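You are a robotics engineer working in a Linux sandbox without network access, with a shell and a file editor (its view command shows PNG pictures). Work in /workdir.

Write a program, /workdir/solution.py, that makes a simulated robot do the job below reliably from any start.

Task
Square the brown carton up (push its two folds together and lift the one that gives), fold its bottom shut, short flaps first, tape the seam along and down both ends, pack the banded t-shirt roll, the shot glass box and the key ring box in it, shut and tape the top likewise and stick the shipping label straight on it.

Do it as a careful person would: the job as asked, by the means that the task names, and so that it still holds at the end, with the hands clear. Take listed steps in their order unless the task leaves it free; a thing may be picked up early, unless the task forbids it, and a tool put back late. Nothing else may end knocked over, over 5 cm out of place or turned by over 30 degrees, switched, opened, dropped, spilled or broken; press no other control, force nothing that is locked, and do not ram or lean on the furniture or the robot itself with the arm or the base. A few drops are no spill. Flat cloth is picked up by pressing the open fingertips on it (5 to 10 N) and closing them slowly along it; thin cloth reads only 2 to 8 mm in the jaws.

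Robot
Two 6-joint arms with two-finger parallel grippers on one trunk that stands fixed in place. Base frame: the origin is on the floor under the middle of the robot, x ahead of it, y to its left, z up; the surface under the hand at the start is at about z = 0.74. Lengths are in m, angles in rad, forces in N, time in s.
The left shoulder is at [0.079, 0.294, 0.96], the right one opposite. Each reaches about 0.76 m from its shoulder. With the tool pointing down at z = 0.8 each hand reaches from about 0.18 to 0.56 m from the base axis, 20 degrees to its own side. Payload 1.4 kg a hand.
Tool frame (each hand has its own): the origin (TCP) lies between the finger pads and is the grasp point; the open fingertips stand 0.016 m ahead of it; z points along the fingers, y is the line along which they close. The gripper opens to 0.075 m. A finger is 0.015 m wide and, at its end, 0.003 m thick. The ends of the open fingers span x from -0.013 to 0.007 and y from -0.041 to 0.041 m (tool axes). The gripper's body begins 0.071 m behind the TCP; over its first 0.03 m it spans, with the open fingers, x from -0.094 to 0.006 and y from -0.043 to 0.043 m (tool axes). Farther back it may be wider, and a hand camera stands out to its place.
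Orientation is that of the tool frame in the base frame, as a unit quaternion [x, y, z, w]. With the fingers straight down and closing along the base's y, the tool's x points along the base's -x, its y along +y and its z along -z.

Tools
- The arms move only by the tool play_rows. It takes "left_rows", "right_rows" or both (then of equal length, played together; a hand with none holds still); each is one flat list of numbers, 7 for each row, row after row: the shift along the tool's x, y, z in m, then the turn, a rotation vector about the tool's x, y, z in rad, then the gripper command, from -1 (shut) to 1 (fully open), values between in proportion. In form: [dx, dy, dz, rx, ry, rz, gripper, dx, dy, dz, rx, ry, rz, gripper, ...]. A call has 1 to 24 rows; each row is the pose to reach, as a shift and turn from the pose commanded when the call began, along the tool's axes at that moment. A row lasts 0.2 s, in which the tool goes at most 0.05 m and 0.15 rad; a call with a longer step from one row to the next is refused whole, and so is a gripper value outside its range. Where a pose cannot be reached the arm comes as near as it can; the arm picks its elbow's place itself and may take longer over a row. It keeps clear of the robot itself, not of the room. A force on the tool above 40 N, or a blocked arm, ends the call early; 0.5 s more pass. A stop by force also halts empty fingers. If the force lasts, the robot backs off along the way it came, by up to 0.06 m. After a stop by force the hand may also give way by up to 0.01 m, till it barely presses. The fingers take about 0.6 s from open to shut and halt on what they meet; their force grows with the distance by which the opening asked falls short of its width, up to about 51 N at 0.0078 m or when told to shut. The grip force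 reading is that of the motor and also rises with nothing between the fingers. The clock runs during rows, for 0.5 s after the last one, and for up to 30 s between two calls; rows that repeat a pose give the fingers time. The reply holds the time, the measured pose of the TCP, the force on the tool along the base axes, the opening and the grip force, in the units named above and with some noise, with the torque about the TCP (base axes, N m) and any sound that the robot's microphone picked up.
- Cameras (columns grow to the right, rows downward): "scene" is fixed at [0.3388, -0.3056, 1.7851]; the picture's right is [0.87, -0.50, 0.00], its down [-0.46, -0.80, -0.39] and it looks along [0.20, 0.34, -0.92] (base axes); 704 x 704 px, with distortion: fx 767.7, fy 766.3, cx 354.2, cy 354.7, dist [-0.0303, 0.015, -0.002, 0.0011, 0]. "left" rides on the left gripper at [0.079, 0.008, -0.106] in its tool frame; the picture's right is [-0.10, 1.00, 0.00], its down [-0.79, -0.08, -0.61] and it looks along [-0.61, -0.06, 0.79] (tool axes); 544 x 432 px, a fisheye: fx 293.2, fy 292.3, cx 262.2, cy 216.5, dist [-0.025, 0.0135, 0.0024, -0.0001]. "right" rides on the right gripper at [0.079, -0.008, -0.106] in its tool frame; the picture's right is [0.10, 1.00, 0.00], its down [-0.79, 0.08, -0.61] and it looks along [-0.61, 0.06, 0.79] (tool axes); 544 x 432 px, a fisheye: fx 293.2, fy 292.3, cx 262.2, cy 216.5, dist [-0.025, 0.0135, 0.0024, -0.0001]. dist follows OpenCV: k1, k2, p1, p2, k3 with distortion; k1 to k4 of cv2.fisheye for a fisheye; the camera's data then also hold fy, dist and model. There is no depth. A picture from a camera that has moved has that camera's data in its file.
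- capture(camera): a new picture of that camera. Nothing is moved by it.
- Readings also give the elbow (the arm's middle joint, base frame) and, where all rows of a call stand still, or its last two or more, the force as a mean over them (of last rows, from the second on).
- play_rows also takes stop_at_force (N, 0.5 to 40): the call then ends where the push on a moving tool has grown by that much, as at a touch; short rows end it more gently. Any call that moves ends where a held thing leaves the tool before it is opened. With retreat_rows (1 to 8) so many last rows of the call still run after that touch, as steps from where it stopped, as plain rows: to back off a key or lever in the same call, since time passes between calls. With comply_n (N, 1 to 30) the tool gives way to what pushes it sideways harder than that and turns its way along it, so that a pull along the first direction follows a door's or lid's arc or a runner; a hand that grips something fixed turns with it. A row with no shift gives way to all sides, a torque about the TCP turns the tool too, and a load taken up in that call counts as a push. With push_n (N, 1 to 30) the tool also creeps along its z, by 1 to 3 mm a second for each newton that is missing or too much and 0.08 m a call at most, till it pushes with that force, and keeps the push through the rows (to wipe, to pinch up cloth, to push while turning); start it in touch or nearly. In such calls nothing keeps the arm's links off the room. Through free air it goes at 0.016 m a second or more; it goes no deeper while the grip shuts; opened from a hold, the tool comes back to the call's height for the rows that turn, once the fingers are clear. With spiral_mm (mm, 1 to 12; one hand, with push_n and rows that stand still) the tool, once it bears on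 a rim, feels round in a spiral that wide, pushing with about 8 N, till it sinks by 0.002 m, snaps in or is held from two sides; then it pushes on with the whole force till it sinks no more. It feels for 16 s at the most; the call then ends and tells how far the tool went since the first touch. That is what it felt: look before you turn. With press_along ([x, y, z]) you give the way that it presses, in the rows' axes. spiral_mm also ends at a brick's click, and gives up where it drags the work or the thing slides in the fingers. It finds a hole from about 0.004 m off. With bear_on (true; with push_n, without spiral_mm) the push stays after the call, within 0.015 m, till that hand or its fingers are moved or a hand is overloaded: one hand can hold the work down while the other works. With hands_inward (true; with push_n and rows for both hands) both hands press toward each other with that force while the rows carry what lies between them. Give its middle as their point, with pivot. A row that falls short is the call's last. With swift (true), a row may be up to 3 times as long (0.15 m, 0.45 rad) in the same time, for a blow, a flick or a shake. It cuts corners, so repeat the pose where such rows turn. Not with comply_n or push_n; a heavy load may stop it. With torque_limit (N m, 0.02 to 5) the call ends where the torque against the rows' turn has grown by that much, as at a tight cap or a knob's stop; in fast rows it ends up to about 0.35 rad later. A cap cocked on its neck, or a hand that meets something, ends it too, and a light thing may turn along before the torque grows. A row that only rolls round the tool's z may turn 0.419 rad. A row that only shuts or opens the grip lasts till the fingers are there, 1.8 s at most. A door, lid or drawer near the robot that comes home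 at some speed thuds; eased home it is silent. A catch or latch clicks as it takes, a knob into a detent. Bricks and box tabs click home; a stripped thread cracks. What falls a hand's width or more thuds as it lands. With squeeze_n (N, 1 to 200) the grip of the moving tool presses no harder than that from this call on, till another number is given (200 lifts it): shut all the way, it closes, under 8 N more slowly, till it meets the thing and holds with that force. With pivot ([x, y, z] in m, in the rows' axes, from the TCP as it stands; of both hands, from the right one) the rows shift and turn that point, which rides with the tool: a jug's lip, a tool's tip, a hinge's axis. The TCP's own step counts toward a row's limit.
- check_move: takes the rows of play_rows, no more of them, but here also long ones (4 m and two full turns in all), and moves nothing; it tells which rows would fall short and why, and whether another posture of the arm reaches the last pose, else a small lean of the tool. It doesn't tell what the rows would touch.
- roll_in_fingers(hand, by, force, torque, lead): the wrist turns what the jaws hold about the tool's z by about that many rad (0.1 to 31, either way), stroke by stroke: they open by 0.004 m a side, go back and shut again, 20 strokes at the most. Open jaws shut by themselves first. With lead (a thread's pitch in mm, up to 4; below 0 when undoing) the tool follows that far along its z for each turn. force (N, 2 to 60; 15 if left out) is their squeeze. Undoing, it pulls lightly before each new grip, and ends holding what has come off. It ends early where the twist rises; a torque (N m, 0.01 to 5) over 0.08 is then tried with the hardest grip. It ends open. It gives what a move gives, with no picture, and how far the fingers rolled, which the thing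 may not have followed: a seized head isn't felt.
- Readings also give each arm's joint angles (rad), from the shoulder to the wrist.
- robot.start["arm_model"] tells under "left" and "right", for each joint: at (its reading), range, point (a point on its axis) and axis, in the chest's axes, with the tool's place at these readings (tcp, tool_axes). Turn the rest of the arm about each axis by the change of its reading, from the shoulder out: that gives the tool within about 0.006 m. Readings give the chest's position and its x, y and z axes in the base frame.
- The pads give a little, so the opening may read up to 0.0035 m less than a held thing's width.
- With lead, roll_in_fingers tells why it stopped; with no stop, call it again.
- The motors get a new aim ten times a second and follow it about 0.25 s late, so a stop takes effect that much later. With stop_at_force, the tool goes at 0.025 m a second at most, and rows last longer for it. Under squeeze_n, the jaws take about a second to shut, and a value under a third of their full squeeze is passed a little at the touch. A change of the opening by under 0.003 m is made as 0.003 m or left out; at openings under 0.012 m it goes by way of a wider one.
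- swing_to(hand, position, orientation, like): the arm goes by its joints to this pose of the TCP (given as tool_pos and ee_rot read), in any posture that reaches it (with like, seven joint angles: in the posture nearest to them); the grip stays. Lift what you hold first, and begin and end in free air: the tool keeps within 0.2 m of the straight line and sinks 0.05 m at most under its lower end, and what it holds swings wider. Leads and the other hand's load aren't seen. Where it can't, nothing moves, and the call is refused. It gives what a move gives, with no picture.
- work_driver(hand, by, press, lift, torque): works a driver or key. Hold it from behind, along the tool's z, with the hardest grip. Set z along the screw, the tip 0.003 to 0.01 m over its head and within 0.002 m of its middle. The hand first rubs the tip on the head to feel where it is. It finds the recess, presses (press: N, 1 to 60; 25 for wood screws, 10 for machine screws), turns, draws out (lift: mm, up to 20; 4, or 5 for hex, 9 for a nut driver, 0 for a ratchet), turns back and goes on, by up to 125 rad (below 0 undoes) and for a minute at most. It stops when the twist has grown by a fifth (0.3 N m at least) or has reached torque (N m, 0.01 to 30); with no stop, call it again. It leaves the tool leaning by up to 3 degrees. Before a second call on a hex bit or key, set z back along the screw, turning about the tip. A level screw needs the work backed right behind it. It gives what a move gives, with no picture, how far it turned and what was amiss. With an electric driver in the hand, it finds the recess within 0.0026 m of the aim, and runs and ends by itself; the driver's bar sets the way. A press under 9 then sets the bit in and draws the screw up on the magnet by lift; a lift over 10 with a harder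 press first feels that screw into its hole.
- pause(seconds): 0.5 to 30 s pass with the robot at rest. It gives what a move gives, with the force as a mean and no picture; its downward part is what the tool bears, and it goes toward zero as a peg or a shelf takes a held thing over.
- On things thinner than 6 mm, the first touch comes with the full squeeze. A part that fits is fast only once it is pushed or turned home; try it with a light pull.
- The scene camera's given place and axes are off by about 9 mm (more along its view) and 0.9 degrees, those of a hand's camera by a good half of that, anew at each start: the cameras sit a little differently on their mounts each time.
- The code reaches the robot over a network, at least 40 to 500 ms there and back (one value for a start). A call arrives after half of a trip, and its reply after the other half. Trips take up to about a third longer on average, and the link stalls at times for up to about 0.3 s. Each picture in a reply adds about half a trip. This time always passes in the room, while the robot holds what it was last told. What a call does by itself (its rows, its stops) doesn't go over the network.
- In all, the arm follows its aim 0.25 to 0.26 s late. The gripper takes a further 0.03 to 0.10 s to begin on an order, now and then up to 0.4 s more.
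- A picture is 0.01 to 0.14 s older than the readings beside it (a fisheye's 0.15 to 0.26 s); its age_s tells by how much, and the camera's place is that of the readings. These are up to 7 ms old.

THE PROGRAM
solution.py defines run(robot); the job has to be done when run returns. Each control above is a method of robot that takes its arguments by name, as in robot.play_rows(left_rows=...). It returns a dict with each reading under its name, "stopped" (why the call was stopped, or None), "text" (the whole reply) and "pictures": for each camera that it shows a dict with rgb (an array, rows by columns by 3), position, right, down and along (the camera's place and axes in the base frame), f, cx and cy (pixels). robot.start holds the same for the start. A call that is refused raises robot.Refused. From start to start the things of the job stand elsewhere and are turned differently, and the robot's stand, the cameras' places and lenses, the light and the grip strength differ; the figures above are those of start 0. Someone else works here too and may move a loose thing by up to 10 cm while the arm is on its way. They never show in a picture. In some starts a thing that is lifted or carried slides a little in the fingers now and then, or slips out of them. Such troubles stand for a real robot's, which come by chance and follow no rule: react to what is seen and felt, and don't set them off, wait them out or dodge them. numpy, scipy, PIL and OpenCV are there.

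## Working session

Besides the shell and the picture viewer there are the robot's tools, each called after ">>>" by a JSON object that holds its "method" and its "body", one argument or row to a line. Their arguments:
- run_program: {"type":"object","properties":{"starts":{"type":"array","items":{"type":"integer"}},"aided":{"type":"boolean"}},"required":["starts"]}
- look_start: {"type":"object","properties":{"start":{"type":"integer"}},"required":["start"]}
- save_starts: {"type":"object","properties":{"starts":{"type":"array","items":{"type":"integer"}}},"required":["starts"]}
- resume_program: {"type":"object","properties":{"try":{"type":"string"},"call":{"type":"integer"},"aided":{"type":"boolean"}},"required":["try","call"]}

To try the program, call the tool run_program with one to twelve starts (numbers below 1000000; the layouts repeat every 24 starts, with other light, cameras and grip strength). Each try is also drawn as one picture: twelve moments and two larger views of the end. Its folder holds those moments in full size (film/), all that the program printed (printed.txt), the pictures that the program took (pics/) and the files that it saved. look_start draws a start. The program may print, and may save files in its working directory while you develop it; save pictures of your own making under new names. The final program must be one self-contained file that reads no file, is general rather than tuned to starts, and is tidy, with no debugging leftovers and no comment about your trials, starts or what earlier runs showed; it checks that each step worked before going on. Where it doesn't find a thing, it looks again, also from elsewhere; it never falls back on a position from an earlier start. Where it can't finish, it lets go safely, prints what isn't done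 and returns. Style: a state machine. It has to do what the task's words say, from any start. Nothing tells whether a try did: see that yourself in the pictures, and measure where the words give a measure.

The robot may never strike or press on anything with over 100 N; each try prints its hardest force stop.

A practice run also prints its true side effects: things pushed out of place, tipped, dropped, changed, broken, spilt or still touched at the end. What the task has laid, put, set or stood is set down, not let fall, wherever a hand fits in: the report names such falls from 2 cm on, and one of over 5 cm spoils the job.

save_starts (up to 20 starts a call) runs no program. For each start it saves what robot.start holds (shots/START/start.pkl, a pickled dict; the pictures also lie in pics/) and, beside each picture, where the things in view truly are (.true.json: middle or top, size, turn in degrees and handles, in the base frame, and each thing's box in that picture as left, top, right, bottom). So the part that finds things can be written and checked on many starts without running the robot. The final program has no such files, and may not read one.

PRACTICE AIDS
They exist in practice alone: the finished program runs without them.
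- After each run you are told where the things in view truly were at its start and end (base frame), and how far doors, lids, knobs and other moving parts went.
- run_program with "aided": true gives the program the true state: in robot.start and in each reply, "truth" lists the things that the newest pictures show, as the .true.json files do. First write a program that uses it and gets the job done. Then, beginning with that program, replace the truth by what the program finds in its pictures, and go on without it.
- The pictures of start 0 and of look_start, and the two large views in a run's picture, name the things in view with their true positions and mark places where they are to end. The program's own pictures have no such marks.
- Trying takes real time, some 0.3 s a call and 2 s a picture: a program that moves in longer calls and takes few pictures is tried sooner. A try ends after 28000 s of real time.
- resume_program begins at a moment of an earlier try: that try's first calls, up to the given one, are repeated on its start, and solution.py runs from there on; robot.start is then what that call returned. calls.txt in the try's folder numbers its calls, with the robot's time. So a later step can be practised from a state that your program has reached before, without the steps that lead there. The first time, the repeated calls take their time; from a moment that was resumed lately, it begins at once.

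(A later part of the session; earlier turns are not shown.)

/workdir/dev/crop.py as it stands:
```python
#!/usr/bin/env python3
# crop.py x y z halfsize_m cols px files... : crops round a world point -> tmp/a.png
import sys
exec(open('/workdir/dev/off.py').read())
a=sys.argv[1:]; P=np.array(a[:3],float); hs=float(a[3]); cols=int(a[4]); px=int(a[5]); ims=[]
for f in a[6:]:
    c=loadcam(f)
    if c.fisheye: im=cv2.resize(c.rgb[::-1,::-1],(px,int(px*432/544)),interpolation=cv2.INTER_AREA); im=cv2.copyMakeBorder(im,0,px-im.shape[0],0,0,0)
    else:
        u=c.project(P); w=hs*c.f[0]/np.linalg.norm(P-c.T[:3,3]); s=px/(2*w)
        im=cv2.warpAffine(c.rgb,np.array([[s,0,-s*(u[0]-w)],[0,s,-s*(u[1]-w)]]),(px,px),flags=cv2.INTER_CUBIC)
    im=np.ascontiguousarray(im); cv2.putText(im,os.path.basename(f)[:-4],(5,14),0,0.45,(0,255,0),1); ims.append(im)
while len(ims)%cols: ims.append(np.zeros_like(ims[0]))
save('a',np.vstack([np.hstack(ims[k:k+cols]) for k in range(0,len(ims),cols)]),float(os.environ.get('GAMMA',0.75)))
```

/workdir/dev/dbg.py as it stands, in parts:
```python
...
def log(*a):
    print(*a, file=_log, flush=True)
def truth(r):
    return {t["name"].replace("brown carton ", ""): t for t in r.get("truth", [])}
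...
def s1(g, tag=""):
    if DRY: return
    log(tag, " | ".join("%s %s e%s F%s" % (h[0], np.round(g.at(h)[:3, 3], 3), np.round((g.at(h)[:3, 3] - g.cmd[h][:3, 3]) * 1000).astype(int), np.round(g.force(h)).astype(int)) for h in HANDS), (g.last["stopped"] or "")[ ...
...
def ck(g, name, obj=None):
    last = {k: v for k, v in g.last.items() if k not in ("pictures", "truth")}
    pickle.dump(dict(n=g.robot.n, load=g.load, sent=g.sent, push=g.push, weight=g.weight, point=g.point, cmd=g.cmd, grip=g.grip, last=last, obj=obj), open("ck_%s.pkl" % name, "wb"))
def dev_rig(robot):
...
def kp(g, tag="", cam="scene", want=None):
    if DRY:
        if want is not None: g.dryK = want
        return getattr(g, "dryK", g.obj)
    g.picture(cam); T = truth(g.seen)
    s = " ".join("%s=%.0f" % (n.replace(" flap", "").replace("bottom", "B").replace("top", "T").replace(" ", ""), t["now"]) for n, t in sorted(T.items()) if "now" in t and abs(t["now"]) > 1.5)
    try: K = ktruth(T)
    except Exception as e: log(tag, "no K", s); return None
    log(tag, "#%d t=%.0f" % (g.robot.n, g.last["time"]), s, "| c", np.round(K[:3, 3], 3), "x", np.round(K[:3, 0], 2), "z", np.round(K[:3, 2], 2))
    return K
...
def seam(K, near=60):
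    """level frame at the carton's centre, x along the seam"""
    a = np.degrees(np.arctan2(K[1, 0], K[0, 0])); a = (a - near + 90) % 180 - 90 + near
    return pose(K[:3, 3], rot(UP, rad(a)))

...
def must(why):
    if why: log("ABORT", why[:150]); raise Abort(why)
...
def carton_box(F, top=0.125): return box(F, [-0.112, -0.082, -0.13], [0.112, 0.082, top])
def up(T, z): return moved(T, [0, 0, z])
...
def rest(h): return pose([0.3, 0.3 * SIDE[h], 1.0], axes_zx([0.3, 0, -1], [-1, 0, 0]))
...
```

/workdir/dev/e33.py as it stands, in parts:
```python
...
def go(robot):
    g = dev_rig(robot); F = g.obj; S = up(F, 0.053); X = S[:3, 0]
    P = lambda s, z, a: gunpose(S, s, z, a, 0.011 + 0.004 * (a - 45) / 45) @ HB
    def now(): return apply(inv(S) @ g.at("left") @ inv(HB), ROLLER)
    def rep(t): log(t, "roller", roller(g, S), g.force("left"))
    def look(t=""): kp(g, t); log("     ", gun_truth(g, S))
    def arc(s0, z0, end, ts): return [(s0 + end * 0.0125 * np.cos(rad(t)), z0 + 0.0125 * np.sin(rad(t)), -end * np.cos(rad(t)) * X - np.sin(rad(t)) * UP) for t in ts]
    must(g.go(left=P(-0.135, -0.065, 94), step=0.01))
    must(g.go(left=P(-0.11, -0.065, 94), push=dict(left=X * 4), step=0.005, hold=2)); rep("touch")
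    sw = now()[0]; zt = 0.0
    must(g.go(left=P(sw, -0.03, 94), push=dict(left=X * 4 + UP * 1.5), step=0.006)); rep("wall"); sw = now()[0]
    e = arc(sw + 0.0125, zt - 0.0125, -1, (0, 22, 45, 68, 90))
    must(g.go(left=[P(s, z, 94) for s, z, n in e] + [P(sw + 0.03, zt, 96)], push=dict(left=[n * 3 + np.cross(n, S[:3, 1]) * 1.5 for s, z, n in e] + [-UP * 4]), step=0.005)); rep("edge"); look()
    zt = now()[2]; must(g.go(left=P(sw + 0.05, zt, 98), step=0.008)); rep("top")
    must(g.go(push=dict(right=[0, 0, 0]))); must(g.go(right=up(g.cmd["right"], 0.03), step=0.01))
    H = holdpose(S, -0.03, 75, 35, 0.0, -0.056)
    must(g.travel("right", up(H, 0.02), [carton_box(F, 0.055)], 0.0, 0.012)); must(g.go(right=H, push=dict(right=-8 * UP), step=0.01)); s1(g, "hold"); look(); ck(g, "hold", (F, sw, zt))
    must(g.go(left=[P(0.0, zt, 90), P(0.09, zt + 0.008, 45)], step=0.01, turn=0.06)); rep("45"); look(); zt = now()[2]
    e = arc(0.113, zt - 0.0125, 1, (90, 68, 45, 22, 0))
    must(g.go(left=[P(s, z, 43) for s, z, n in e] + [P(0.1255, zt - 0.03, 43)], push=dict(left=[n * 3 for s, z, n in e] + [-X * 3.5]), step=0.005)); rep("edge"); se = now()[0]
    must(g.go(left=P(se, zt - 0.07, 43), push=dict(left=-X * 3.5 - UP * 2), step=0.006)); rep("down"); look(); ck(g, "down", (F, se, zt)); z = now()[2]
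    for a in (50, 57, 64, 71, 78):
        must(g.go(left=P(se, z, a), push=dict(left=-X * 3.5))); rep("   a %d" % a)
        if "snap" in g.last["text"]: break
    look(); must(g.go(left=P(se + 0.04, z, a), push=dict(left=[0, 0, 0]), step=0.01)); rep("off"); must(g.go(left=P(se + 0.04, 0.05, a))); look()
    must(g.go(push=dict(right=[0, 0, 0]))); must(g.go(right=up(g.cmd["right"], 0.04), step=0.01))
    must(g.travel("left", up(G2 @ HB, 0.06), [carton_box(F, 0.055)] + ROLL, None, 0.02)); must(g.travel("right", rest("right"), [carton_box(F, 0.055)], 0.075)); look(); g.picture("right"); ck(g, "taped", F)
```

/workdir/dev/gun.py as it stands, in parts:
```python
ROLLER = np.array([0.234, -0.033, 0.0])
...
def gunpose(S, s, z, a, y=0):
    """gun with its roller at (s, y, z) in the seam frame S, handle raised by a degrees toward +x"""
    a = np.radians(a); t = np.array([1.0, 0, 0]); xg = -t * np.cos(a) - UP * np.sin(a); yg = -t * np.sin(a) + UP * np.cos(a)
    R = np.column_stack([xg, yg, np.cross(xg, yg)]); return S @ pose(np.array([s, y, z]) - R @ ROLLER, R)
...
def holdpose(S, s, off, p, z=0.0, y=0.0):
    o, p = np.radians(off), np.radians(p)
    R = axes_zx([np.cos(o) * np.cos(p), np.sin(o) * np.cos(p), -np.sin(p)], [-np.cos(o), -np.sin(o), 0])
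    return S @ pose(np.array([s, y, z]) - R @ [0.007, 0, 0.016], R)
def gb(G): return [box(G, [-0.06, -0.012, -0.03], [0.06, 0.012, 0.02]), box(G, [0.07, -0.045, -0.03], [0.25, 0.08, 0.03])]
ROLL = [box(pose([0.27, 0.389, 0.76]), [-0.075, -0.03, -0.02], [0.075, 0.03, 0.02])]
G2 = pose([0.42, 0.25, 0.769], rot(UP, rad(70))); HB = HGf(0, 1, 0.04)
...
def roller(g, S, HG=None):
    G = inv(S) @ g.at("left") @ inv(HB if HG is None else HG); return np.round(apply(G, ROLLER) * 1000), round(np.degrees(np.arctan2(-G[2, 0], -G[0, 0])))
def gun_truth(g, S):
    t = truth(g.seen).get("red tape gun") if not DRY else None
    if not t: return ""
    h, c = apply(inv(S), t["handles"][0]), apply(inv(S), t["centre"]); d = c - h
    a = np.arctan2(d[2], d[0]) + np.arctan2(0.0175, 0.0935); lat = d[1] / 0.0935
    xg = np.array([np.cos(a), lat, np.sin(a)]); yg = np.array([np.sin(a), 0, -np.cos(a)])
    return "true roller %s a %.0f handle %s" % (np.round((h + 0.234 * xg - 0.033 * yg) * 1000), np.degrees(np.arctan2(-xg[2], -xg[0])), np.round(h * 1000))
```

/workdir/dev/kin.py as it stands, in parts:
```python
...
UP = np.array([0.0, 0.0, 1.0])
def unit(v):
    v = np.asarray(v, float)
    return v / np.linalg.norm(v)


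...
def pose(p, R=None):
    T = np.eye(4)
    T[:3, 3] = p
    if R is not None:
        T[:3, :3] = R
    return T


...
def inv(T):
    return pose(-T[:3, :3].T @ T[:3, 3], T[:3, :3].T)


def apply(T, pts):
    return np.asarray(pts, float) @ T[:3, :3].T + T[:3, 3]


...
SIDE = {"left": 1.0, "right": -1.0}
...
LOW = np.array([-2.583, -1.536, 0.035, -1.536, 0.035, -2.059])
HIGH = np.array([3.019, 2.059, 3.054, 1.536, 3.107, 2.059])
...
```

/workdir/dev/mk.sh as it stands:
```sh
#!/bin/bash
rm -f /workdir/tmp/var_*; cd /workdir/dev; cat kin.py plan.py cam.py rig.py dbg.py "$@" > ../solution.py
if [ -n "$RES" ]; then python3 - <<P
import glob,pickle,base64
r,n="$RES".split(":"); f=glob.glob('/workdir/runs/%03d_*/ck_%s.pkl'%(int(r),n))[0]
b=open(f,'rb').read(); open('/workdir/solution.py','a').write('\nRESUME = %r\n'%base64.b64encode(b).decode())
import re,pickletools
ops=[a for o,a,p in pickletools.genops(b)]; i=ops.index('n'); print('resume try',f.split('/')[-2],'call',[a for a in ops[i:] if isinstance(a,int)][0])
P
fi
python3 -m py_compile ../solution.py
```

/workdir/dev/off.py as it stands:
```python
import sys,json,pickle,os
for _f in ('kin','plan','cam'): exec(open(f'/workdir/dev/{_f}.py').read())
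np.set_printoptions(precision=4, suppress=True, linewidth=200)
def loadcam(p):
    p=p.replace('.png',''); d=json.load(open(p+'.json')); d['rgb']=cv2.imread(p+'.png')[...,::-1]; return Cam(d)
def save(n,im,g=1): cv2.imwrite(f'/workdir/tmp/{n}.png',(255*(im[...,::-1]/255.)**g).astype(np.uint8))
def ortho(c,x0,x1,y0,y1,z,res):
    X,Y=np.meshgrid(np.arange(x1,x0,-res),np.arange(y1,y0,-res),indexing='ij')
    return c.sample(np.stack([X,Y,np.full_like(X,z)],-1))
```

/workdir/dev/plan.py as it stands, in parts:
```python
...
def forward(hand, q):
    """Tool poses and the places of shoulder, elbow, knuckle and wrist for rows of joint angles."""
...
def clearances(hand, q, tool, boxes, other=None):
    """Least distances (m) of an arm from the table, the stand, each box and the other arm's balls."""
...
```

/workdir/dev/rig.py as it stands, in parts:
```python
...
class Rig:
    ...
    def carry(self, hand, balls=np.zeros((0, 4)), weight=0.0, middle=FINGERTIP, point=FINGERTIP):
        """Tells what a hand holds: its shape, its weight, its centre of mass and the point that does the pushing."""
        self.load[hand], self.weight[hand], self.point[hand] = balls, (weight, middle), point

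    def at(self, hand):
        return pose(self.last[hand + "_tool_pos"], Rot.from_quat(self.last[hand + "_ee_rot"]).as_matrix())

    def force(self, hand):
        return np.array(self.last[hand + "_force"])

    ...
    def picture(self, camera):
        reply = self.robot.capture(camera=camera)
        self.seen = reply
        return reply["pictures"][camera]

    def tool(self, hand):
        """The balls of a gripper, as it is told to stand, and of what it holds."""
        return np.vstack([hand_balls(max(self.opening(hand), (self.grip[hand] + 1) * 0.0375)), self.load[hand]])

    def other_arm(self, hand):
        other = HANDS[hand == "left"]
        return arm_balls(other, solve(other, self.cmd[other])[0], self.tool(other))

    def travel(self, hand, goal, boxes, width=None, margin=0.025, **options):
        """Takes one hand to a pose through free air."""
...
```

>>> {"method": "resume_program", "body": {
  "try": "048_start14",
  "call": 168,
  "aided": true
}}

```text
start 14: the program ran to its end; ended at 395 s after 32 calls; force stops 0; side effects: tape gun is still touched; picture: runs/054_start14/film.png
truly, at the start (base frame, m): banded t-shirt roll middle [0.453, 0.375, 0.76], turned 15.0 degrees; brown carton inside top [0.418, 0.173, 0.818], turned -88.0 degrees; shot glass box middle [0.525, -0.192, 0.762], turned -73.0 degrees; key ring box middle [0.381, -0.274, 0.753], turned 40.0 degrees; shipping label middle [0.641, -0.197, 0.815], turned -86.0 degrees; brown carton left bottom flap middle [0.377, 0.202, 0.748], turned to 0.0 degrees (shut 90.0, open 0.0); brown carton front bottom flap middle [0.374, 0.172, 0.742], turned to 0.0 degrees (shut 90.0, open 0.0); brown carton left wall middle [0.462, 0.205, 0.748],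 turned to 2.0 degrees (shut 90.0, open 0.0); silicone wrap middle [0.472, -0.398, 0.772], turned -90.0 degrees; silicone wrap middle [0.472, -0.315, 0.772], turned -90.0 degrees; brown carton back bottom flap middle [0.38, 0.022, 0.751], turned to 0.0 degrees (shut 90.0, open 0.0); brown carton left top flap middle [0.547, 0.208, 0.748], turned to 0.0 degrees (shut 90.0, open 0.0); brown carton front top flap middle [0.552, 0.178, 0.742], turned to 0.0 degrees (shut 90.0, open 0.0); brown carton right bottom flap middle [0.385, -0.008, 0.744], turned to -0.0 degrees (shut 90.0, open 0.0); brown carton back wall middle [0.468, 0.025, 0.751], turned to 178.0 degrees (shut 90.0, open 0.0); silicone wrap middle [0.555, -0.398, 0.772], turned -90.0 degrees
truly, at the end (base frame, m): brown carton middle [0.377, 0.066, 0.866], turned -154.0 degrees; banded t-shirt roll middle [0.27, 0.389, 0.76], turned 0.0 degrees; brown carton inside top [0.411, -0.003, 0.911], turned -154.0 degrees; shot glass box middle [0.253, -0.342, 0.762], turned -179.0 degrees; key ring box middle [0.248, -0.418, 0.753], turned 1.0 degrees; shipping label middle [0.641, -0.197, 0.815], turned -86.0 degrees; red tape gun middle [0.433, 0.345, 0.826], turned 72.0 degrees; brown carton left wall middle [0.504, 0.042, 0.866], turned to 87.4 degrees (shut 90.0, open 0.0); brown carton front bottom flap middle [0.394, 0.032, 0.917], turned to 90.4 degrees (shut 90.0, open 0.0); brown carton left bottom flap middle [0.469, 0.027, 0.91], turned to 94.8 degrees (shut 90.0, open 0.0); brown carton right bottom flap middle [0.346, -0.036, 0.91], turned to 95.1 degrees (shut 90.0, open 0.0); brown carton right wall middle [0.312, -0.051, 0.866], turned to 87.4 degrees (shut 90.0, open 0.0); folded printed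 t-shirt middle [0.394, 0.56, 0.771], turned -89.0 degrees; folded printed t-shirt middle [0.388, 0.566, 0.792], turned -90.0 degrees; silicone wrap middle [0.472, -0.315, 0.772], turned -90.0 degrees; folded printed t-shirt middle [0.397, 0.564, 0.75], turned -91.0 degrees
truly, parts that move: brown carton left bottom flap turns from 90 (shut) to 0 (open) degrees: 0 at the start, 0 to 94.8 on the way, 94.8 at the end; brown carton front bottom flap turns from 90 (shut) to 0 (open) degrees: 0 at the start, 0 to 90.4 on the way, 90.4 at the end; brown carton left wall turns from 90 (shut) to 0 (open) degrees: 2 at the start, 2 to 87.4 on the way, 87.4 at the end; brown carton back bottom flap turns from 90 (shut) to 0 (open) degrees: 0 at the start, 0 to 89.6 on the way, 89.6 at the end; brown carton left top flap turns from 90 (shut) to 0 (open) degrees: 0 at the start, 0 to 0 on the way, 0 at the end; brown carton front top flap turns from 90 (shut) to 0 (open) degrees: 0 at the start, 0 to 0 on the way, 0 at the end; brown carton right bottom flap turns from 90 (shut) to 0 (open) degrees: -0 at the start, -0 to 95.2 on the way, 95.1 at the end; brown carton back wall turns from 90 (shut) to 0 (open) degrees: 178 at the start, 92.6 to 178 on the way, 92.6 at the end
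```

```bash
cd /workdir; dev/show | cut -c1-150 | sed 's/backB.*| c/c/'; R=$(dev/last)pics; dev/crop.py 0.42 0.0 0.92 0.17 4 400 $(ls $R/*.png | tail -8)
```

```text
/workdir/runs/054_start14/
touch roller (array([-106.,   17.,  -69.]), 95) [-3.  -2.9 -4.5]
   >> heard: rip
wall roller (array([-105.,   10.,  -25.]), 95) [-3.3 -2.2 -6.3]
   >> heard: rip
edge roller (array([-73.,  17.,  -0.]), 97) [-1.3  0.1  0.4]
 #173 t=344 c [ 0.407 -0.003  0.866] x [ 0.91  0.42 -0.  ] z [-0. -0. -1.
      true roller [-86.  -4.  12.] a 98 handle [-150.   18.  240.]
   >> heard: rip
top roller (array([-61.,  16.,  -1.]), 98) [-2.4 -0.6  4.2]
hold l [ 0.294 -0.043  1.106] e[-4 -2  0] F[-1  0  1] | r [ 0.408 -0.078  0.932] e[ 3 -2 -2] F[-1  0  7] 
 #179 t=353 c [ 0.407 -0.003  0.866] x [ 0.91  0.42 -0.  ] z [-0. -0. -1.
      true roller [-73.  -1.  12.] a 99 handle [-140.   17.  239.]
   >> heard: rip, rip
45 roller (array([86., 10.,  9.]), 45) [-7.1 -0.4 -1.1]
 #182 t=362 c [ 0.408 -0.005  0.866] x [ 0.91  0.42 -0.  ] z [-0.
      true roller [77. -4. 12.] a 47 handle [211.   9. 207.]
edge roller (array([87., 17., 11.]), 36) [ 8.5 -1.5  1.2]
   >> heard: rip, rip
down roller (array([40., 12.,  5.]), 31) [-0.6  0.9  5.8]
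 #185 t=370 c [ 0.408 -0.005  0.866] x [ 0.91  0.42 -0.  ] z [-0.
      true roller [28.  3. 12.] a 32 handle [210.  10. 163.]
   a 50 roller (array([42., 21., 11.]), 41) [-0.1  0.7 -4.4]
   a 57 roller (array([46., 21., 10.]), 50) [ 8.4 -1.6 -1.2]
   a 64 roller (array([43., 19.,  8.]), 57) [ 7.6 -1.3 -2.4]
   a 71 roller (array([42., 19.,  6.]), 64) [ 5.1 -0.9 -0.3]
   a 78 roller (array([44., 17.,  5.]), 72) [ 5.8 -0.8 -0.4]
 #191 t=377 c [ 0.407 -0.005  0.866] x [ 0.91  0.42 -0.  ] z [-0. -0. -1.
      true roller [37.  7. 13.] a 74 handle [ 71.   9. 247.]
off roller (array([123.,  15.,   2.]), 78) [-7.7  1.7 -6.4]
 #194 t=380 c [ 0.407 -0.005  0.866] x [ 0.91  0.42 -0.  ] z [-0. -0. -1.
      true roller [119.  -1.  52.] a 80 handle [127.  13. 288.]
   >> heard: snap
 #199 t=394 backwall=93 frontB=90 leftB=95 leftwall=87 rightB=95 rightwall=87 | c [ 0.408 -0.004  0.866] x [ 0.91  0.43 -0.  ] z [-0. -0. -1.]
      true roller [345. 425. -25.] a -172 handle [119. 225. -91.]
200 394.7 s capture
```

View /workdir/tmp/a.png

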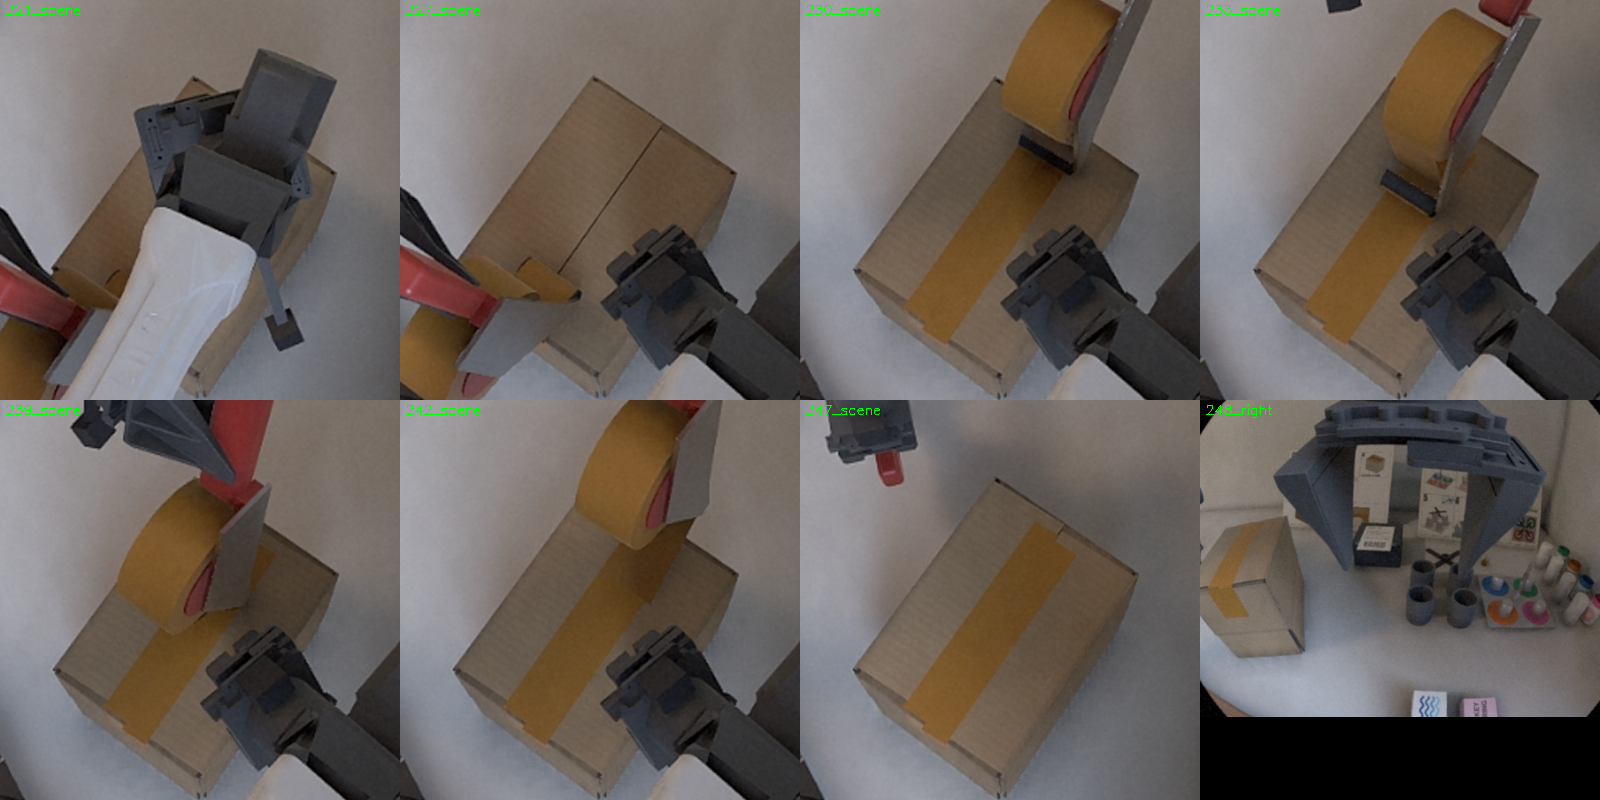

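```bash
cd /workdir; cat > dev/e34.py <<'E'
def run(robot):
    try: go(robot)
    except Abort: pass
def go(robot):
    g = dev_rig(robot); F, sw, zt = g.obj; S = up(F, 0.053); X = S[:3, 0]
    P = lambda s, z, a: gunpose(S, s, z, a, 0.011 + 0.004 * (a - 45) / 45) @ HB
    def now(): return apply(inv(S) @ g.at("left") @ inv(HB), ROLLER)
    def rep(t): log(t, "roller", roller(g, S), g.force("left"))
    def look(t=""): kp(g, t); log("     ", gun_truth(g, S))
    must(g.go(left=[P(0.0, zt, 90), P(0.095, zt + 0.008, 45)], step=0.01, turn=0.06)); rep("45"); zt = now()[2]
    for s in np.arange(0.10, 0.17, 0.005):
        must(g.go(left=P(s, zt, 45), push=dict(left=-UP * 3))); rep("   s %.3f" % s)
        if now()[2] < zt - 0.005: break
    se = now()[0] + 0.003
    must(g.go(left=[P(se, zt - 0.016, 43), P(se, zt - 0.03, 43)], push=dict(left=[-X * 1.5 - UP * 2, -X * 3.5 - UP * 1.5]), step=0.005)); rep("round"); se = now()[0]
    must(g.go(left=P(se, zt - 0.075, 43), push=dict(left=-X * 3.5 - UP * 2), step=0.006)); rep("down"); look(); ck(g, "down", (F, se, zt)); z = now()[2]
    for a in (50, 57, 64, 71, 78):
        must(g.go(left=P(se, z, a), push=dict(left=-X * 3.5 - UP * 1))); rep("   a %d" % a)
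        if "snap" in g.last["text"]: break
    look(); must(g.go(left=P(se + 0.04, z, a), push=dict(left=[0, 0, 0]), step=0.01)); rep("off"); must(g.go(left=P(se + 0.04, 0.05, a))); look()
    must(g.go(push=dict(right=[0, 0, 0]))); must(g.go(right=up(g.cmd["right"], 0.04), step=0.01))
    must(g.travel("left", up(G2 @ HB, 0.05), [carton_box(F, 0.055)] + ROLL, None, 0.02)); must(g.travel("right", rest("right"), [carton_box(F, 0.055)], 0.075)); look(); g.picture("right")
    must(g.go(left=up(G2 @ HB, 0.002), step=0.015)); g.carry("left"); g.go(left=G2 @ HB); g.go(jaws={"left": 0.075}, hold=3); g.go(left=up(G2 @ HB, 0.07)); F = seam(kp(g), 25); log(truth(g.seen).get("red tape gun")); ck(g, "taped", F)
    must(g.travel("left", holdpose(S, 0.2, -60, 55, -0.02, 0.04), [carton_box(F, 0.055)] + gb(G2))); g.picture("left")
E
RES=54:hold dev/mk.sh gun.py flaps.py e34.py; dev/dry | grep -A1 '!!' | cut -c1-120
```

```text
resume try 054_start14 call 179Traceback (most recent call last):
  File "/workdir/dev/dry", line 19, in <module>
    try: run(r)
         ~~~^^^
  File "<string>", line 632, in run
  File "<string>", line 653, in go
  File "<string>", line 519, in seam
TypeError: tuple indices must be integers or slices, not tuple
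```

```bash
cd /workdir; sed -i 's/return getattr(g, "dryK", g.obj)/return getattr(g, "dryK", g.obj[0] if isinstance(g.obj, tuple) else g.obj)/' dev/dbg.py; RES=54:hold dev/mk.sh gun.py flaps.py e34.py; dev/dry | grep -A1 '!!' | cut -c1-120
```

```text
resume try 054_start14 call 179
```

>>> {"method": "resume_program", "body": {
  "try": "054_start14",
  "call": 179,
  "aided": true
}}

```text
start 14: the program ran to its end; ended at 410 s after 33 calls; force stops 0; side effects: none; picture: runs/055_start14/film.png
truly, at the start (base frame, m): banded t-shirt roll middle [0.453, 0.375, 0.76], turned 15.0 degrees; brown carton inside top [0.418, 0.173, 0.818], turned -88.0 degrees; shot glass box middle [0.525, -0.192, 0.762], turned -73.0 degrees; key ring box middle [0.381, -0.274, 0.753], turned 40.0 degrees; shipping label middle [0.641, -0.197, 0.815], turned -86.0 degrees; brown carton left bottom flap middle [0.377, 0.202, 0.748], turned to 0.0 degrees (shut 90.0, open 0.0); brown carton front bottom flap middle [0.374, 0.172, 0.742], turned to 0.0 degrees (shut 90.0, open 0.0); brown carton left wall middle [0.462, 0.205, 0.748], turned to 2.0 degrees (shut 90.0, open 0.0); silicone wrap middle [0.472, -0.398, 0.772], turned -90.0 degrees; silicone wrap middle [0.472, -0.315, 0.772], turned -90.0 degrees; brown carton back bottom flap middle [0.38, 0.022, 0.751], turned to 0.0 degrees (shut 90.0, open 0.0); brown carton left top flap middle [0.547, 0.208, 0.748], turned to 0.0 degrees (shut 90.0, open 0.0); brown carton front top flap middle [0.552, 0.178, 0.742], turned to 0.0 degrees (shut 90.0, open 0.0); brown carton right bottom flap middle [0.385, -0.008, 0.744], turned to -0.0 degrees (shut 90.0, open 0.0); brown carton back wall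 middle [0.468, 0.025, 0.751], turned to 178.0 degrees (shut 90.0, open 0.0); silicone wrap middle [0.555, -0.398, 0.772], turned -90.0 degrees
truly, at the end (base frame, m): brown carton middle [0.336, 0.056, 0.866], turned -147.0 degrees; banded t-shirt roll middle [0.27, 0.389, 0.76], turned 0.0 degrees; brown carton inside top [0.377, -0.009, 0.911], turned -147.0 degrees; shot glass box middle [0.253, -0.342, 0.762], turned -179.0 degrees; key ring box middle [0.248, -0.418, 0.753], turned 1.0 degrees; shipping label middle [0.641, -0.197, 0.815], turned -86.0 degrees; brown carton left wall middle [0.465, 0.047, 0.866], turned to 87.4 degrees (shut 90.0, open 0.0); brown carton left bottom flap middle [0.432, 0.028, 0.91], turned to 94.8 degrees (shut 90.0, open 0.0); brown carton left top flap middle [0.465, 0.047, 0.782], turned to 0.0 degrees (shut 90.0, open 0.0); brown carton front bottom flap middle [0.357, 0.024, 0.917], turned to 90.4 degrees (shut 90.0, open 0.0); brown carton back bottom flap middle [0.393, -0.045, 0.917], turned to 89.5 degrees (shut 90.0, open 0.0); brown carton back wall middle [0.413, -0.077, 0.866], turned to 92.6 degrees (shut 90.0, open 0.0); brown carton right bottom flap middle [0.318, -0.049, 0.91], turned to 95.1 degrees (shut 90.0, open 0.0); brown carton right wall middle [0.285, -0.068, 0.866], turned to 87.4 degrees (shut 90.0, open 0.0); silicone wrap middle [0.472, -0.315, 0.772], turned -90.0 degrees; brown carton back top flap middle [0.413, -0.077, 0.778], turned to 0.7 degrees (shut 90.0, open 0.0)
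truly, parts that move: brown carton left bottom flap turns from 90 (shut) to 0 (open) degrees: 0 at the start, 0 to 94.8 on the way, 94.8 at the end; brown carton front bottom flap turns from 90 (shut) to 0 (open) degrees: 0 at the start, 0 to 90.4 on the way, 90.4 at the end; brown carton left wall turns from 90 (shut) to 0 (open) degrees: 2 at the start, 2 to 87.4 on the way, 87.4 at the end; brown carton back bottom flap turns from 90 (shut) to 0 (open) degrees: 0 at the start, 0 to 89.6 on the way, 89.5 at the end; brown carton left top flap turns from 90 (shut) to 0 (open) degrees: 0 at the start, 0 to 0 on the way, 0 at the end; brown carton front top flap turns from 90 (shut) to 0 (open) degrees: 0 at the start, 0 to 0 on the way, 0 at the end; brown carton right bottom flap turns from 90 (shut) to 0 (open) degrees: -0 at the start, -0 to 95.2 on the way, 95.1 at the end; brown carton back wall turns from 90 (shut) to 0 (open) degrees: 178 at the start, 92.6 to 178 on the way, 92.6 at the end
```

```bash
cd /workdir; dev/show | cut -c1-250 | sed 's/backB.*| c/c/'; R=$(dev/last)pics; dev/crop.py 0.42 0.0 0.92 0.17 3 440 $(ls $R/*.png | tail -7 | sed -n '1,4p;6,7p')
```

```text
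/workdir/runs/055_start14/
   >> heard: rip, rip, rip
45 roller (array([91., 11.,  9.]), 45) [-4.5  0.3 -0.4]
   s 0.100 roller (array([95., 11., 10.]), 45) [-0.7 -1.4 -1.2]
   s 0.105 roller (array([101.,  11.,   9.]), 45) [-5.4 -0.3 -2.8]
   s 0.110 roller (array([106.,  10.,   9.]), 45) [-4.   0.2 -2.2]
   s 0.115 roller (array([112.,  11.,   9.]), 45) [-4.   0.5 -2.3]
   s 0.120 roller (array([118.,  10.,   9.]), 45) [-5.8 -0.4 -2.3]
   s 0.125 roller (array([129.,  11.,  -4.]), 46) [-3.8  0.1 -3.8]
round roller (array([122.,  13., -25.]), 42) [ 1.   1.1 -3.1]
down roller (array([120.,  14., -71.]), 43) [ 2.7  0.8 -1.5]
 #190 t=374 c [ 0.401 -0.002  0.866] x [ 0.88  0.47 -0.  ] z [-0.   -0.01 -1.  ]
      true roller [117.   2. -69.] a 47 handle [253.  12. 124.]
   a 50 roller (array([107.,  17., -74.]), 46) [10.8 -0.2 -5.7]
   a 57 roller (array([110.,  17., -70.]), 53) [ 8.   0.  -3.7]
   a 64 roller (array([109.,  16., -68.]), 61) [ 9.5  1.4 -3.9]
   a 71 roller (array([114.,  15., -64.]), 69) [10.5  0.4 -0.6]
   a 78 roller (array([119.,  13., -58.]), 77) [7.3 1.7 0.9]
 #196 t=381 c [ 0.375 -0.011  0.866] x [ 0.85  0.53 -0.  ] z [-0.   -0.01 -1.  ]
      true roller [117.  -1. -48.] a 80 handle [126.  18. 188.]
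   >> heard: snap
off roller (array([157.,  14., -70.]), 78) [ 3.8 -0.9 -4.5]
 #199 t=385 c [ 0.375 -0.011  0.866] x [ 0.85  0.53 -0.  ] z [-0.   -0.01 -1.  ]
      true roller [156.  -2.  52.] a 81 handle [162.  12. 289.]
 #204 t=398 c [ 0.375 -0.011  0.866] x [0.85 0.53 0.  ] z [ 0. -0. -1.]
      true roller [347. 419. -38.] a -173 handle [ 119.  223. -100.]
 #210 t=405 c [ 0.375 -0.011  0.866] x [0.85 0.53 0.  ] z [ 0. -0. -1.]
{'name': 'red tape gun', 'centre': [0.438, 0.343, 0.769], 'size': [0.307, 0.125, 0.058], 'yaw': 71.0, 'tilt': 0, 'foot_top_z': [0.74, 0.798], 'handles': [[0.424, 0.249, 0.769]]}
212 409.6 s capture
```

View /workdir/tmp/a.png

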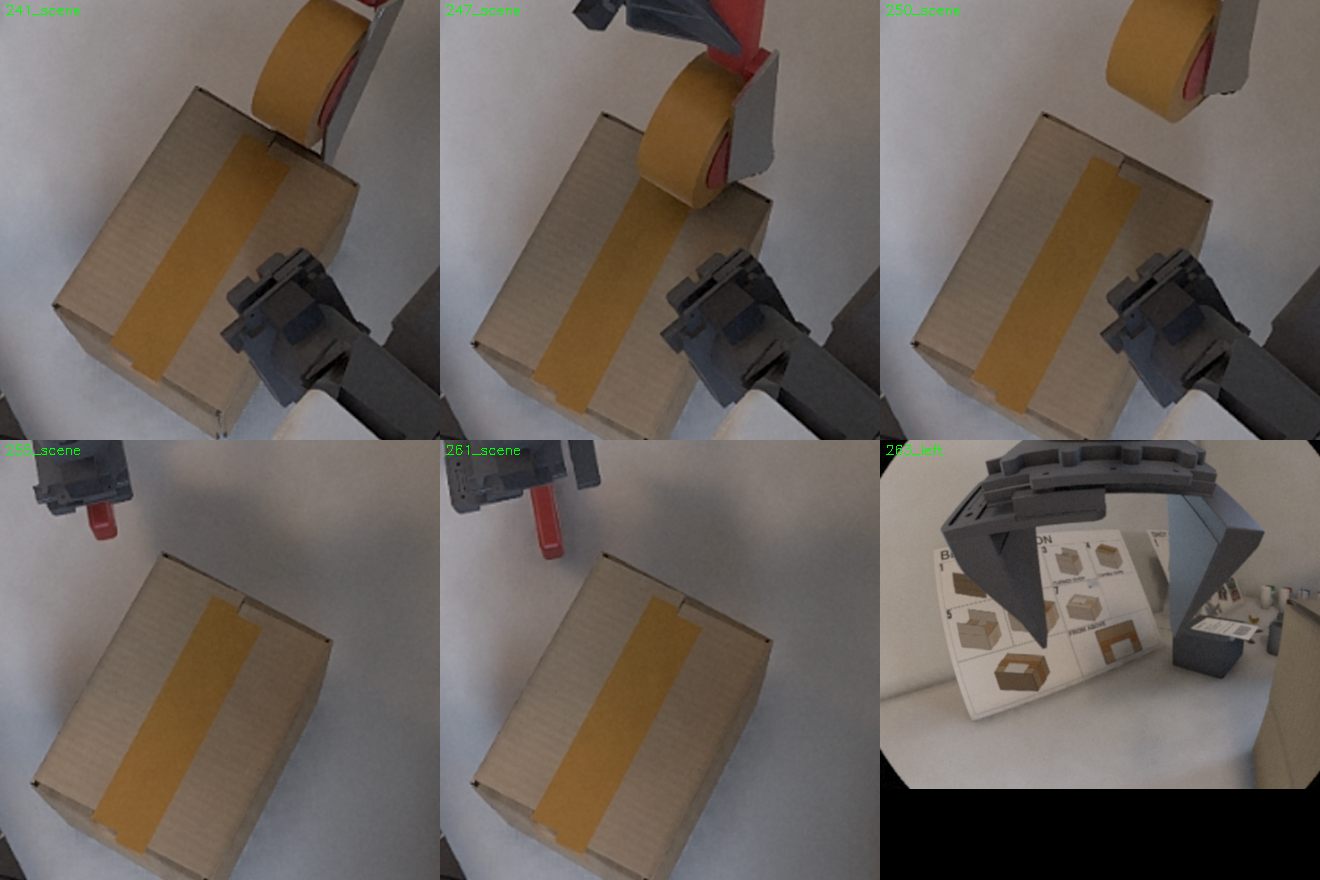

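```bash
cd /workdir; cat >> dev/gun.py <<'E'
def hand_camera(hand):
    s = SIDE[hand]; al = unit([-0.6088, -0.0606 * s, 0.791]); ri = unit([-0.1 * s, 0.995, 0.0]); ri = unit(ri - (ri @ al) * al)
    return pose([0.079, 0.008 * s, -0.106], np.column_stack([ri, np.cross(al, ri), al]))
def viewpoint(g, hand, target, facing, boxes, dist=0.22):
    dice = np.random.default_rng(1); q = dice.uniform(np.maximum(LOW + 0.1, [-1.5, -1.2, 0.6, -2, 0, -2]), np.minimum(HIGH - 0.1, [1.5, 1.5, 2.8, 2, 3, 2]), (4000, 6)); best = None
    for spread in (0.3, 0.15, 0.07, 0.03, 0):
        T, joints = forward(hand, q); C = T @ hand_camera(hand); d = target - C[:, :3, 3]; n = np.linalg.norm(d, axis=1)
        local = np.einsum("nij,ni->nj", C[:, :3, :3], d / n[:, None])
        ahead = ((joints[3][:, :2] - [0.06, 0.3 * SIDE[hand]]) * np.stack([np.cos(q[:, 0]), -SIDE[hand] * np.sin(q[:, 0])], -1)).sum(-1)
        clear = np.minimum(clearances(hand, q, g.tool(hand), boxes, g.other_arm(hand)).min(-1), ahead - 0.08)
        cost = 2 * (1 - local @ unit([0, -0.35, 1])) + (1 + d @ unit(facing) / n) + 20 * (n - dist) ** 2 + 30 * np.maximum(0.035 - clear, 0)
        top = q[np.argsort(cost)[:20]]
        q = np.clip(np.vstack([top, np.repeat(top, 40, 0) + spread * dice.normal(size=(800, 6))]), np.maximum(LOW + 0.1, [-9, -9, 0.6, -9, -9, -9]), HIGH - 0.1)
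    return forward(hand, top[0])[0]
E
python3 - <<'E'
p='/workdir/dev/e34.py'; s=open(p).read()
a=s.index('    must(g.go(left=[P(0.0, zt, 90)'); b=s.index('    look(); must(g.go(left=P(se + 0.04, z, a)')
s=s[:a]+'''    must(g.go(push=dict(right=[0, 0, 0]))); must(g.go(right=up(g.cmd["right"], 0.03), step=0.01))
    must(g.go(left=[P(0.0, zt, 90), P(0.06, zt + 0.006, 50)], push=dict(left=-UP * 5.5), step=0.01, turn=0.06)); rep("50")
    H = holdpose(S, -0.055, 45, 55, 0.0, -0.01)
    must(g.travel("right", up(H, 0.025), [carton_box(F, 0.055)], 0.07, 0.012)); must(g.go(right=H, push=dict(right=-14 * UP), step=0.01)); s1(g, "hold")
    must(g.go(left=P(0.095, zt + 0.008, 42), step=0.01, turn=0.06)); rep("45"); zt = now()[2]; ck(g, "near", (F, sw, zt))
    for s in np.arange(0.10, 0.17, 0.005):
        must(g.go(left=P(s, zt, 42))); rep("   s %.3f" % s)
        if now()[2] < zt - 0.005: break
    se = now()[0]; look()
    must(g.go(left=P(se, zt - 0.025, 42), push=dict(left=-X * 5), step=0.005)); rep("round"); se = now()[0]
    must(g.go(left=P(se, zt - 0.012, 42), step=0.005)); rep("back up")
    must(g.go(left=P(se, zt - 0.045, 42), push=dict(left=-X * 5 - UP * 1.5), step=0.006)); rep("down")
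    must(g.go(left=P(se, zt - 0.075, 42), step=0.006)); rep("down"); look(); ck(g, "down", (F, se, zt)); z = now()[2]
    for a in (50, 57, 64, 71, 78):
        must(g.go(left=P(se, z, a), push=dict(left=-X * 4 - UP * 1))); rep("   a %d" % a)
        if "snap" in g.last["text"]: break
'''+s[b:]
s=s.replace('holdpose(S, 0.2, -60, 55, -0.02, 0.04)','viewpoint(g, "left", apply(F, [0.11, 0, 0.03]), X + 0.5 * UP, [carton_box(F, 0.055)] + gb(G2))')
open(p,'w').write(s)
E
RES=54:hold dev/mk.sh gun.py flaps.py e34.py; dev/dry | grep -A1 '!!' | cut -c1-120
```

```text
resume try 054_start14 call 179
```

>>> {"method": "resume_program", "body": {
  "try": "054_start14",
  "call": 179,
  "aided": true
}}

```text
start 14: the program ran to its end; ended at 421 s after 41 calls; force stops 0; side effects: none; picture: runs/056_start14/film.png
truly, at the start (base frame, m): banded t-shirt roll middle [0.453, 0.375, 0.76], turned 15.0 degrees; brown carton inside top [0.418, 0.173, 0.818], turned -88.0 degrees; shot glass box middle [0.525, -0.192, 0.762], turned -73.0 degrees; key ring box middle [0.381, -0.274, 0.753], turned 40.0 degrees; shipping label middle [0.641, -0.197, 0.815], turned -86.0 degrees; brown carton left bottom flap middle [0.377, 0.202, 0.748], turned to 0.0 degrees (shut 90.0, open 0.0); brown carton front bottom flap middle [0.374, 0.172, 0.742], turned to 0.0 degrees (shut 90.0, open 0.0); brown carton left wall middle [0.462, 0.205, 0.748], turned to 2.0 degrees (shut 90.0, open 0.0); silicone wrap middle [0.472, -0.398, 0.772], turned -90.0 degrees; silicone wrap middle [0.472, -0.315, 0.772], turned -90.0 degrees; brown carton back bottom flap middle [0.38, 0.022, 0.751], turned to 0.0 degrees (shut 90.0, open 0.0); brown carton left top flap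 middle [0.547, 0.208, 0.748], turned to 0.0 degrees (shut 90.0, open 0.0); brown carton front top flap middle [0.552, 0.178, 0.742], turned to 0.0 degrees (shut 90.0, open 0.0); brown carton right bottom flap middle [0.385, -0.008, 0.744], turned to -0.0 degrees (shut 90.0, open 0.0); brown carton back wall middle [0.468, 0.025, 0.751], turned to 178.0 degrees (shut 90.0, open 0.0); silicone wrap middle [0.555, -0.398, 0.772], turned -90.0 degrees
truly, at the end (base frame, m): brown carton middle [0.378, 0.069, 0.866], turned -154.0 degrees; banded t-shirt roll middle [0.27, 0.389, 0.76], turned 0.0 degrees; brown carton inside top [0.411, 0.0, 0.911], turned -154.0 degrees; shot glass box middle [0.253, -0.342, 0.762], turned -179.0 degrees; key ring box middle [0.248, -0.418, 0.753], turned 1.0 degrees; shipping label middle [0.641, -0.197, 0.815], turned -86.0 degrees; brown carton left bottom flap middle [0.47, 0.03, 0.91], turned to 94.8 degrees (shut 90.0, open 0.0); brown carton left wall middle [0.505, 0.045, 0.866], turned to 87.5 degrees (shut 90.0, open 0.0); brown carton front bottom flap middle [0.394, 0.035, 0.917], turned to 90.4 degrees (shut 90.0, open 0.0); brown carton back bottom flap middle [0.422, -0.038, 0.917], turned to 89.9 degrees (shut 90.0, open 0.0); brown carton left top flap middle [0.505, 0.045, 0.782], turned to 0.0 degrees (shut 90.0, open 0.0); brown carton back wall middle [0.439, -0.072, 0.866], turned to 92.5 degrees (shut 90.0, open 0.0); brown carton right bottom flap middle [0.347, -0.033, 0.91], turned to 95.1 degrees (shut 90.0, open 0.0); brown carton front top flap middle [0.378, 0.068, 0.778], turned to 1.9 degrees (shut 90.0, open 0.0); brown carton right wall middle [0.312, -0.048, 0.866], turned to 87.5 degrees (shut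 90.0, open 0.0); silicone wrap middle [0.472, -0.315, 0.772], turned -90.0 degrees
truly, parts that move: brown carton left bottom flap turns from 90 (shut) to 0 (open) degrees: 0 at the start, 0 to 94.8 on the way, 94.8 at the end; brown carton front bottom flap turns from 90 (shut) to 0 (open) degrees: 0 at the start, 0 to 90.4 on the way, 90.4 at the end; brown carton left wall turns from 90 (shut) to 0 (open) degrees: 2 at the start, 2 to 87.5 on the way, 87.5 at the end; brown carton back bottom flap turns from 90 (shut) to 0 (open) degrees: 0 at the start, 0 to 89.9 on the way, 89.9 at the end; brown carton left top flap turns from 90 (shut) to 0 (open) degrees: 0 at the start, 0 to 0 on the way, 0 at the end; brown carton front top flap turns from 90 (shut) to 0 (open) degrees: 0 at the start, 0 to 1.9 on the way, 1.9 at the end; brown carton right bottom flap turns from 90 (shut) to 0 (open) degrees: -0 at the start, -0 to 95.2 on the way, 95.1 at the end; brown carton back wall turns from 90 (shut) to 0 (open) degrees: 178 at the start, 92.5 to 178 on the way, 92.5 at the end
```

```bash
cd /workdir; dev/show | cut -c1-150 | sed 's/backB.*| c/c/'; R=$(dev/last)pics; dev/crop.py 0.42 0.0 0.92 0.17 4 400 $(ls $R/*.png | tail -8 | sed -n '1,2p;7,8p')
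```

```text
/workdir/runs/056_start14/
   >> heard: rip, rip
50 roller (array([60., 11.,  7.]), 51) [-5.4 -0.1  0.3]
hold l [0.547 0.07  1.097] e[-2 -1  3] F[-2  0  1] | r [ 0.352 -0.052  0.934] e[ -9 -14  -3] F[-4 -2 16] 
   >> heard: rip
45 roller (array([92., 11.,  9.]), 42) [-7.3  0.3  0.7]
   s 0.100 roller (array([96., 12.,  9.]), 42) [-4.8  0.2  0.4]
   s 0.105 roller (array([102.,  11.,   9.]), 42) [-3.5 -1.2  0.3]
   >> heard: rip
   s 0.110 roller (array([106.,  12.,   9.]), 42) [-3.6 -0.9  1.7]
   s 0.115 roller (array([112.,  12.,   9.]), 42) [-4.8 -0.8  0. ]
   s 0.120 roller (array([116.,  12.,   9.]), 42) [-5.5 -1.5 -0.6]
   s 0.125 roller (array([133.,  14., -11.]), 44) [-0.8 -0.4 -3.3]
 #193 t=378 c [ 0.407 -0.004  0.866] x [ 0.91  0.42 -0.  ] z [-0. -0. -1.
      true roller [125.  -0. -13.] a 47 handle [260.  10. 181.]
   >> heard: rip
round roller (array([125.,  12., -15.]), 42) [10.   0.7 -3.6]
back up roller (array([124.,  11., -12.]), 42) [ 8.   1.1 -3.7]
   >> heard: rip
down roller (array([124.,  11., -39.]), 43) [ 3.4  2.2 -1.2]
   >> heard: rip
down roller (array([124.,  12., -71.]), 43) [ 5.5  1.2 -3.1]
 #198 t=386 c [ 0.407 -0.004  0.866] x [ 0.91  0.42 -0.  ] z [-0. -0. -1.
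      true roller [121.  -1. -70.] a 46 handle [260.  11. 122.]
   a 50 roller (array([129.,  13., -70.]), 49) [11.1  2.  -3.2]
   a 57 roller (array([134.,  10., -65.]), 57) [-1.1  2.8 -1.5]
   a 64 roller (array([136.,   9., -58.]), 65) [9.5 2.8 0.7]
   a 71 roller (array([138.,   6., -51.]), 73) [ 8.3  3.6 -1.1]
   a 78 roller (array([139.,   4., -45.]), 81) [9.5 1.8 2. ]
 #204 t=393 c [ 0.407 -0.004  0.866] x [ 0.91  0.42 -0.  ] z [-0. -0. -1.
      true roller [140. -11. -34.] a 84 handle [130.  18. 202.]
off roller (array([172.,  11., -65.]), 80) [-8.9  0.6 -3.9]
   >> heard: snap
 #207 t=397 c [ 0.407 -0.004  0.866] x [ 0.91  0.42 -0.  ] z [-0. -0. -1.
      true roller [165.  -1.  50.] a 82 handle [167.  12. 287.]
 #212 t=410 backwall=92 frontB=90 leftB=95 leftwall=88 rightB=95 rightwall=88 | c [ 0.409 -0.001  0.866] x [ 0.91  0.42 -0.  ] z [-0. -0. -1.]
      true roller [351. 421. -58.] a -178 handle [119. 223. -99.]
 #218 t=417 frontB=90 leftB=95 leftwall=88 rightB=95 rightwall=88 | c [ 0.409 -0.001  0.866] x [ 0.9   0.43 -0.  ] z [-0. -0. -1.]
{'name': 'red tape gun', 'centre': [0.441, 0.347, 0.769], 'size': [0.307, 0.125, 0.058], 'yaw': 71.0, 'tilt': 0, 'foot_top_z': [0.74, 0.798], 'handles
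220 420.8 s capture
```

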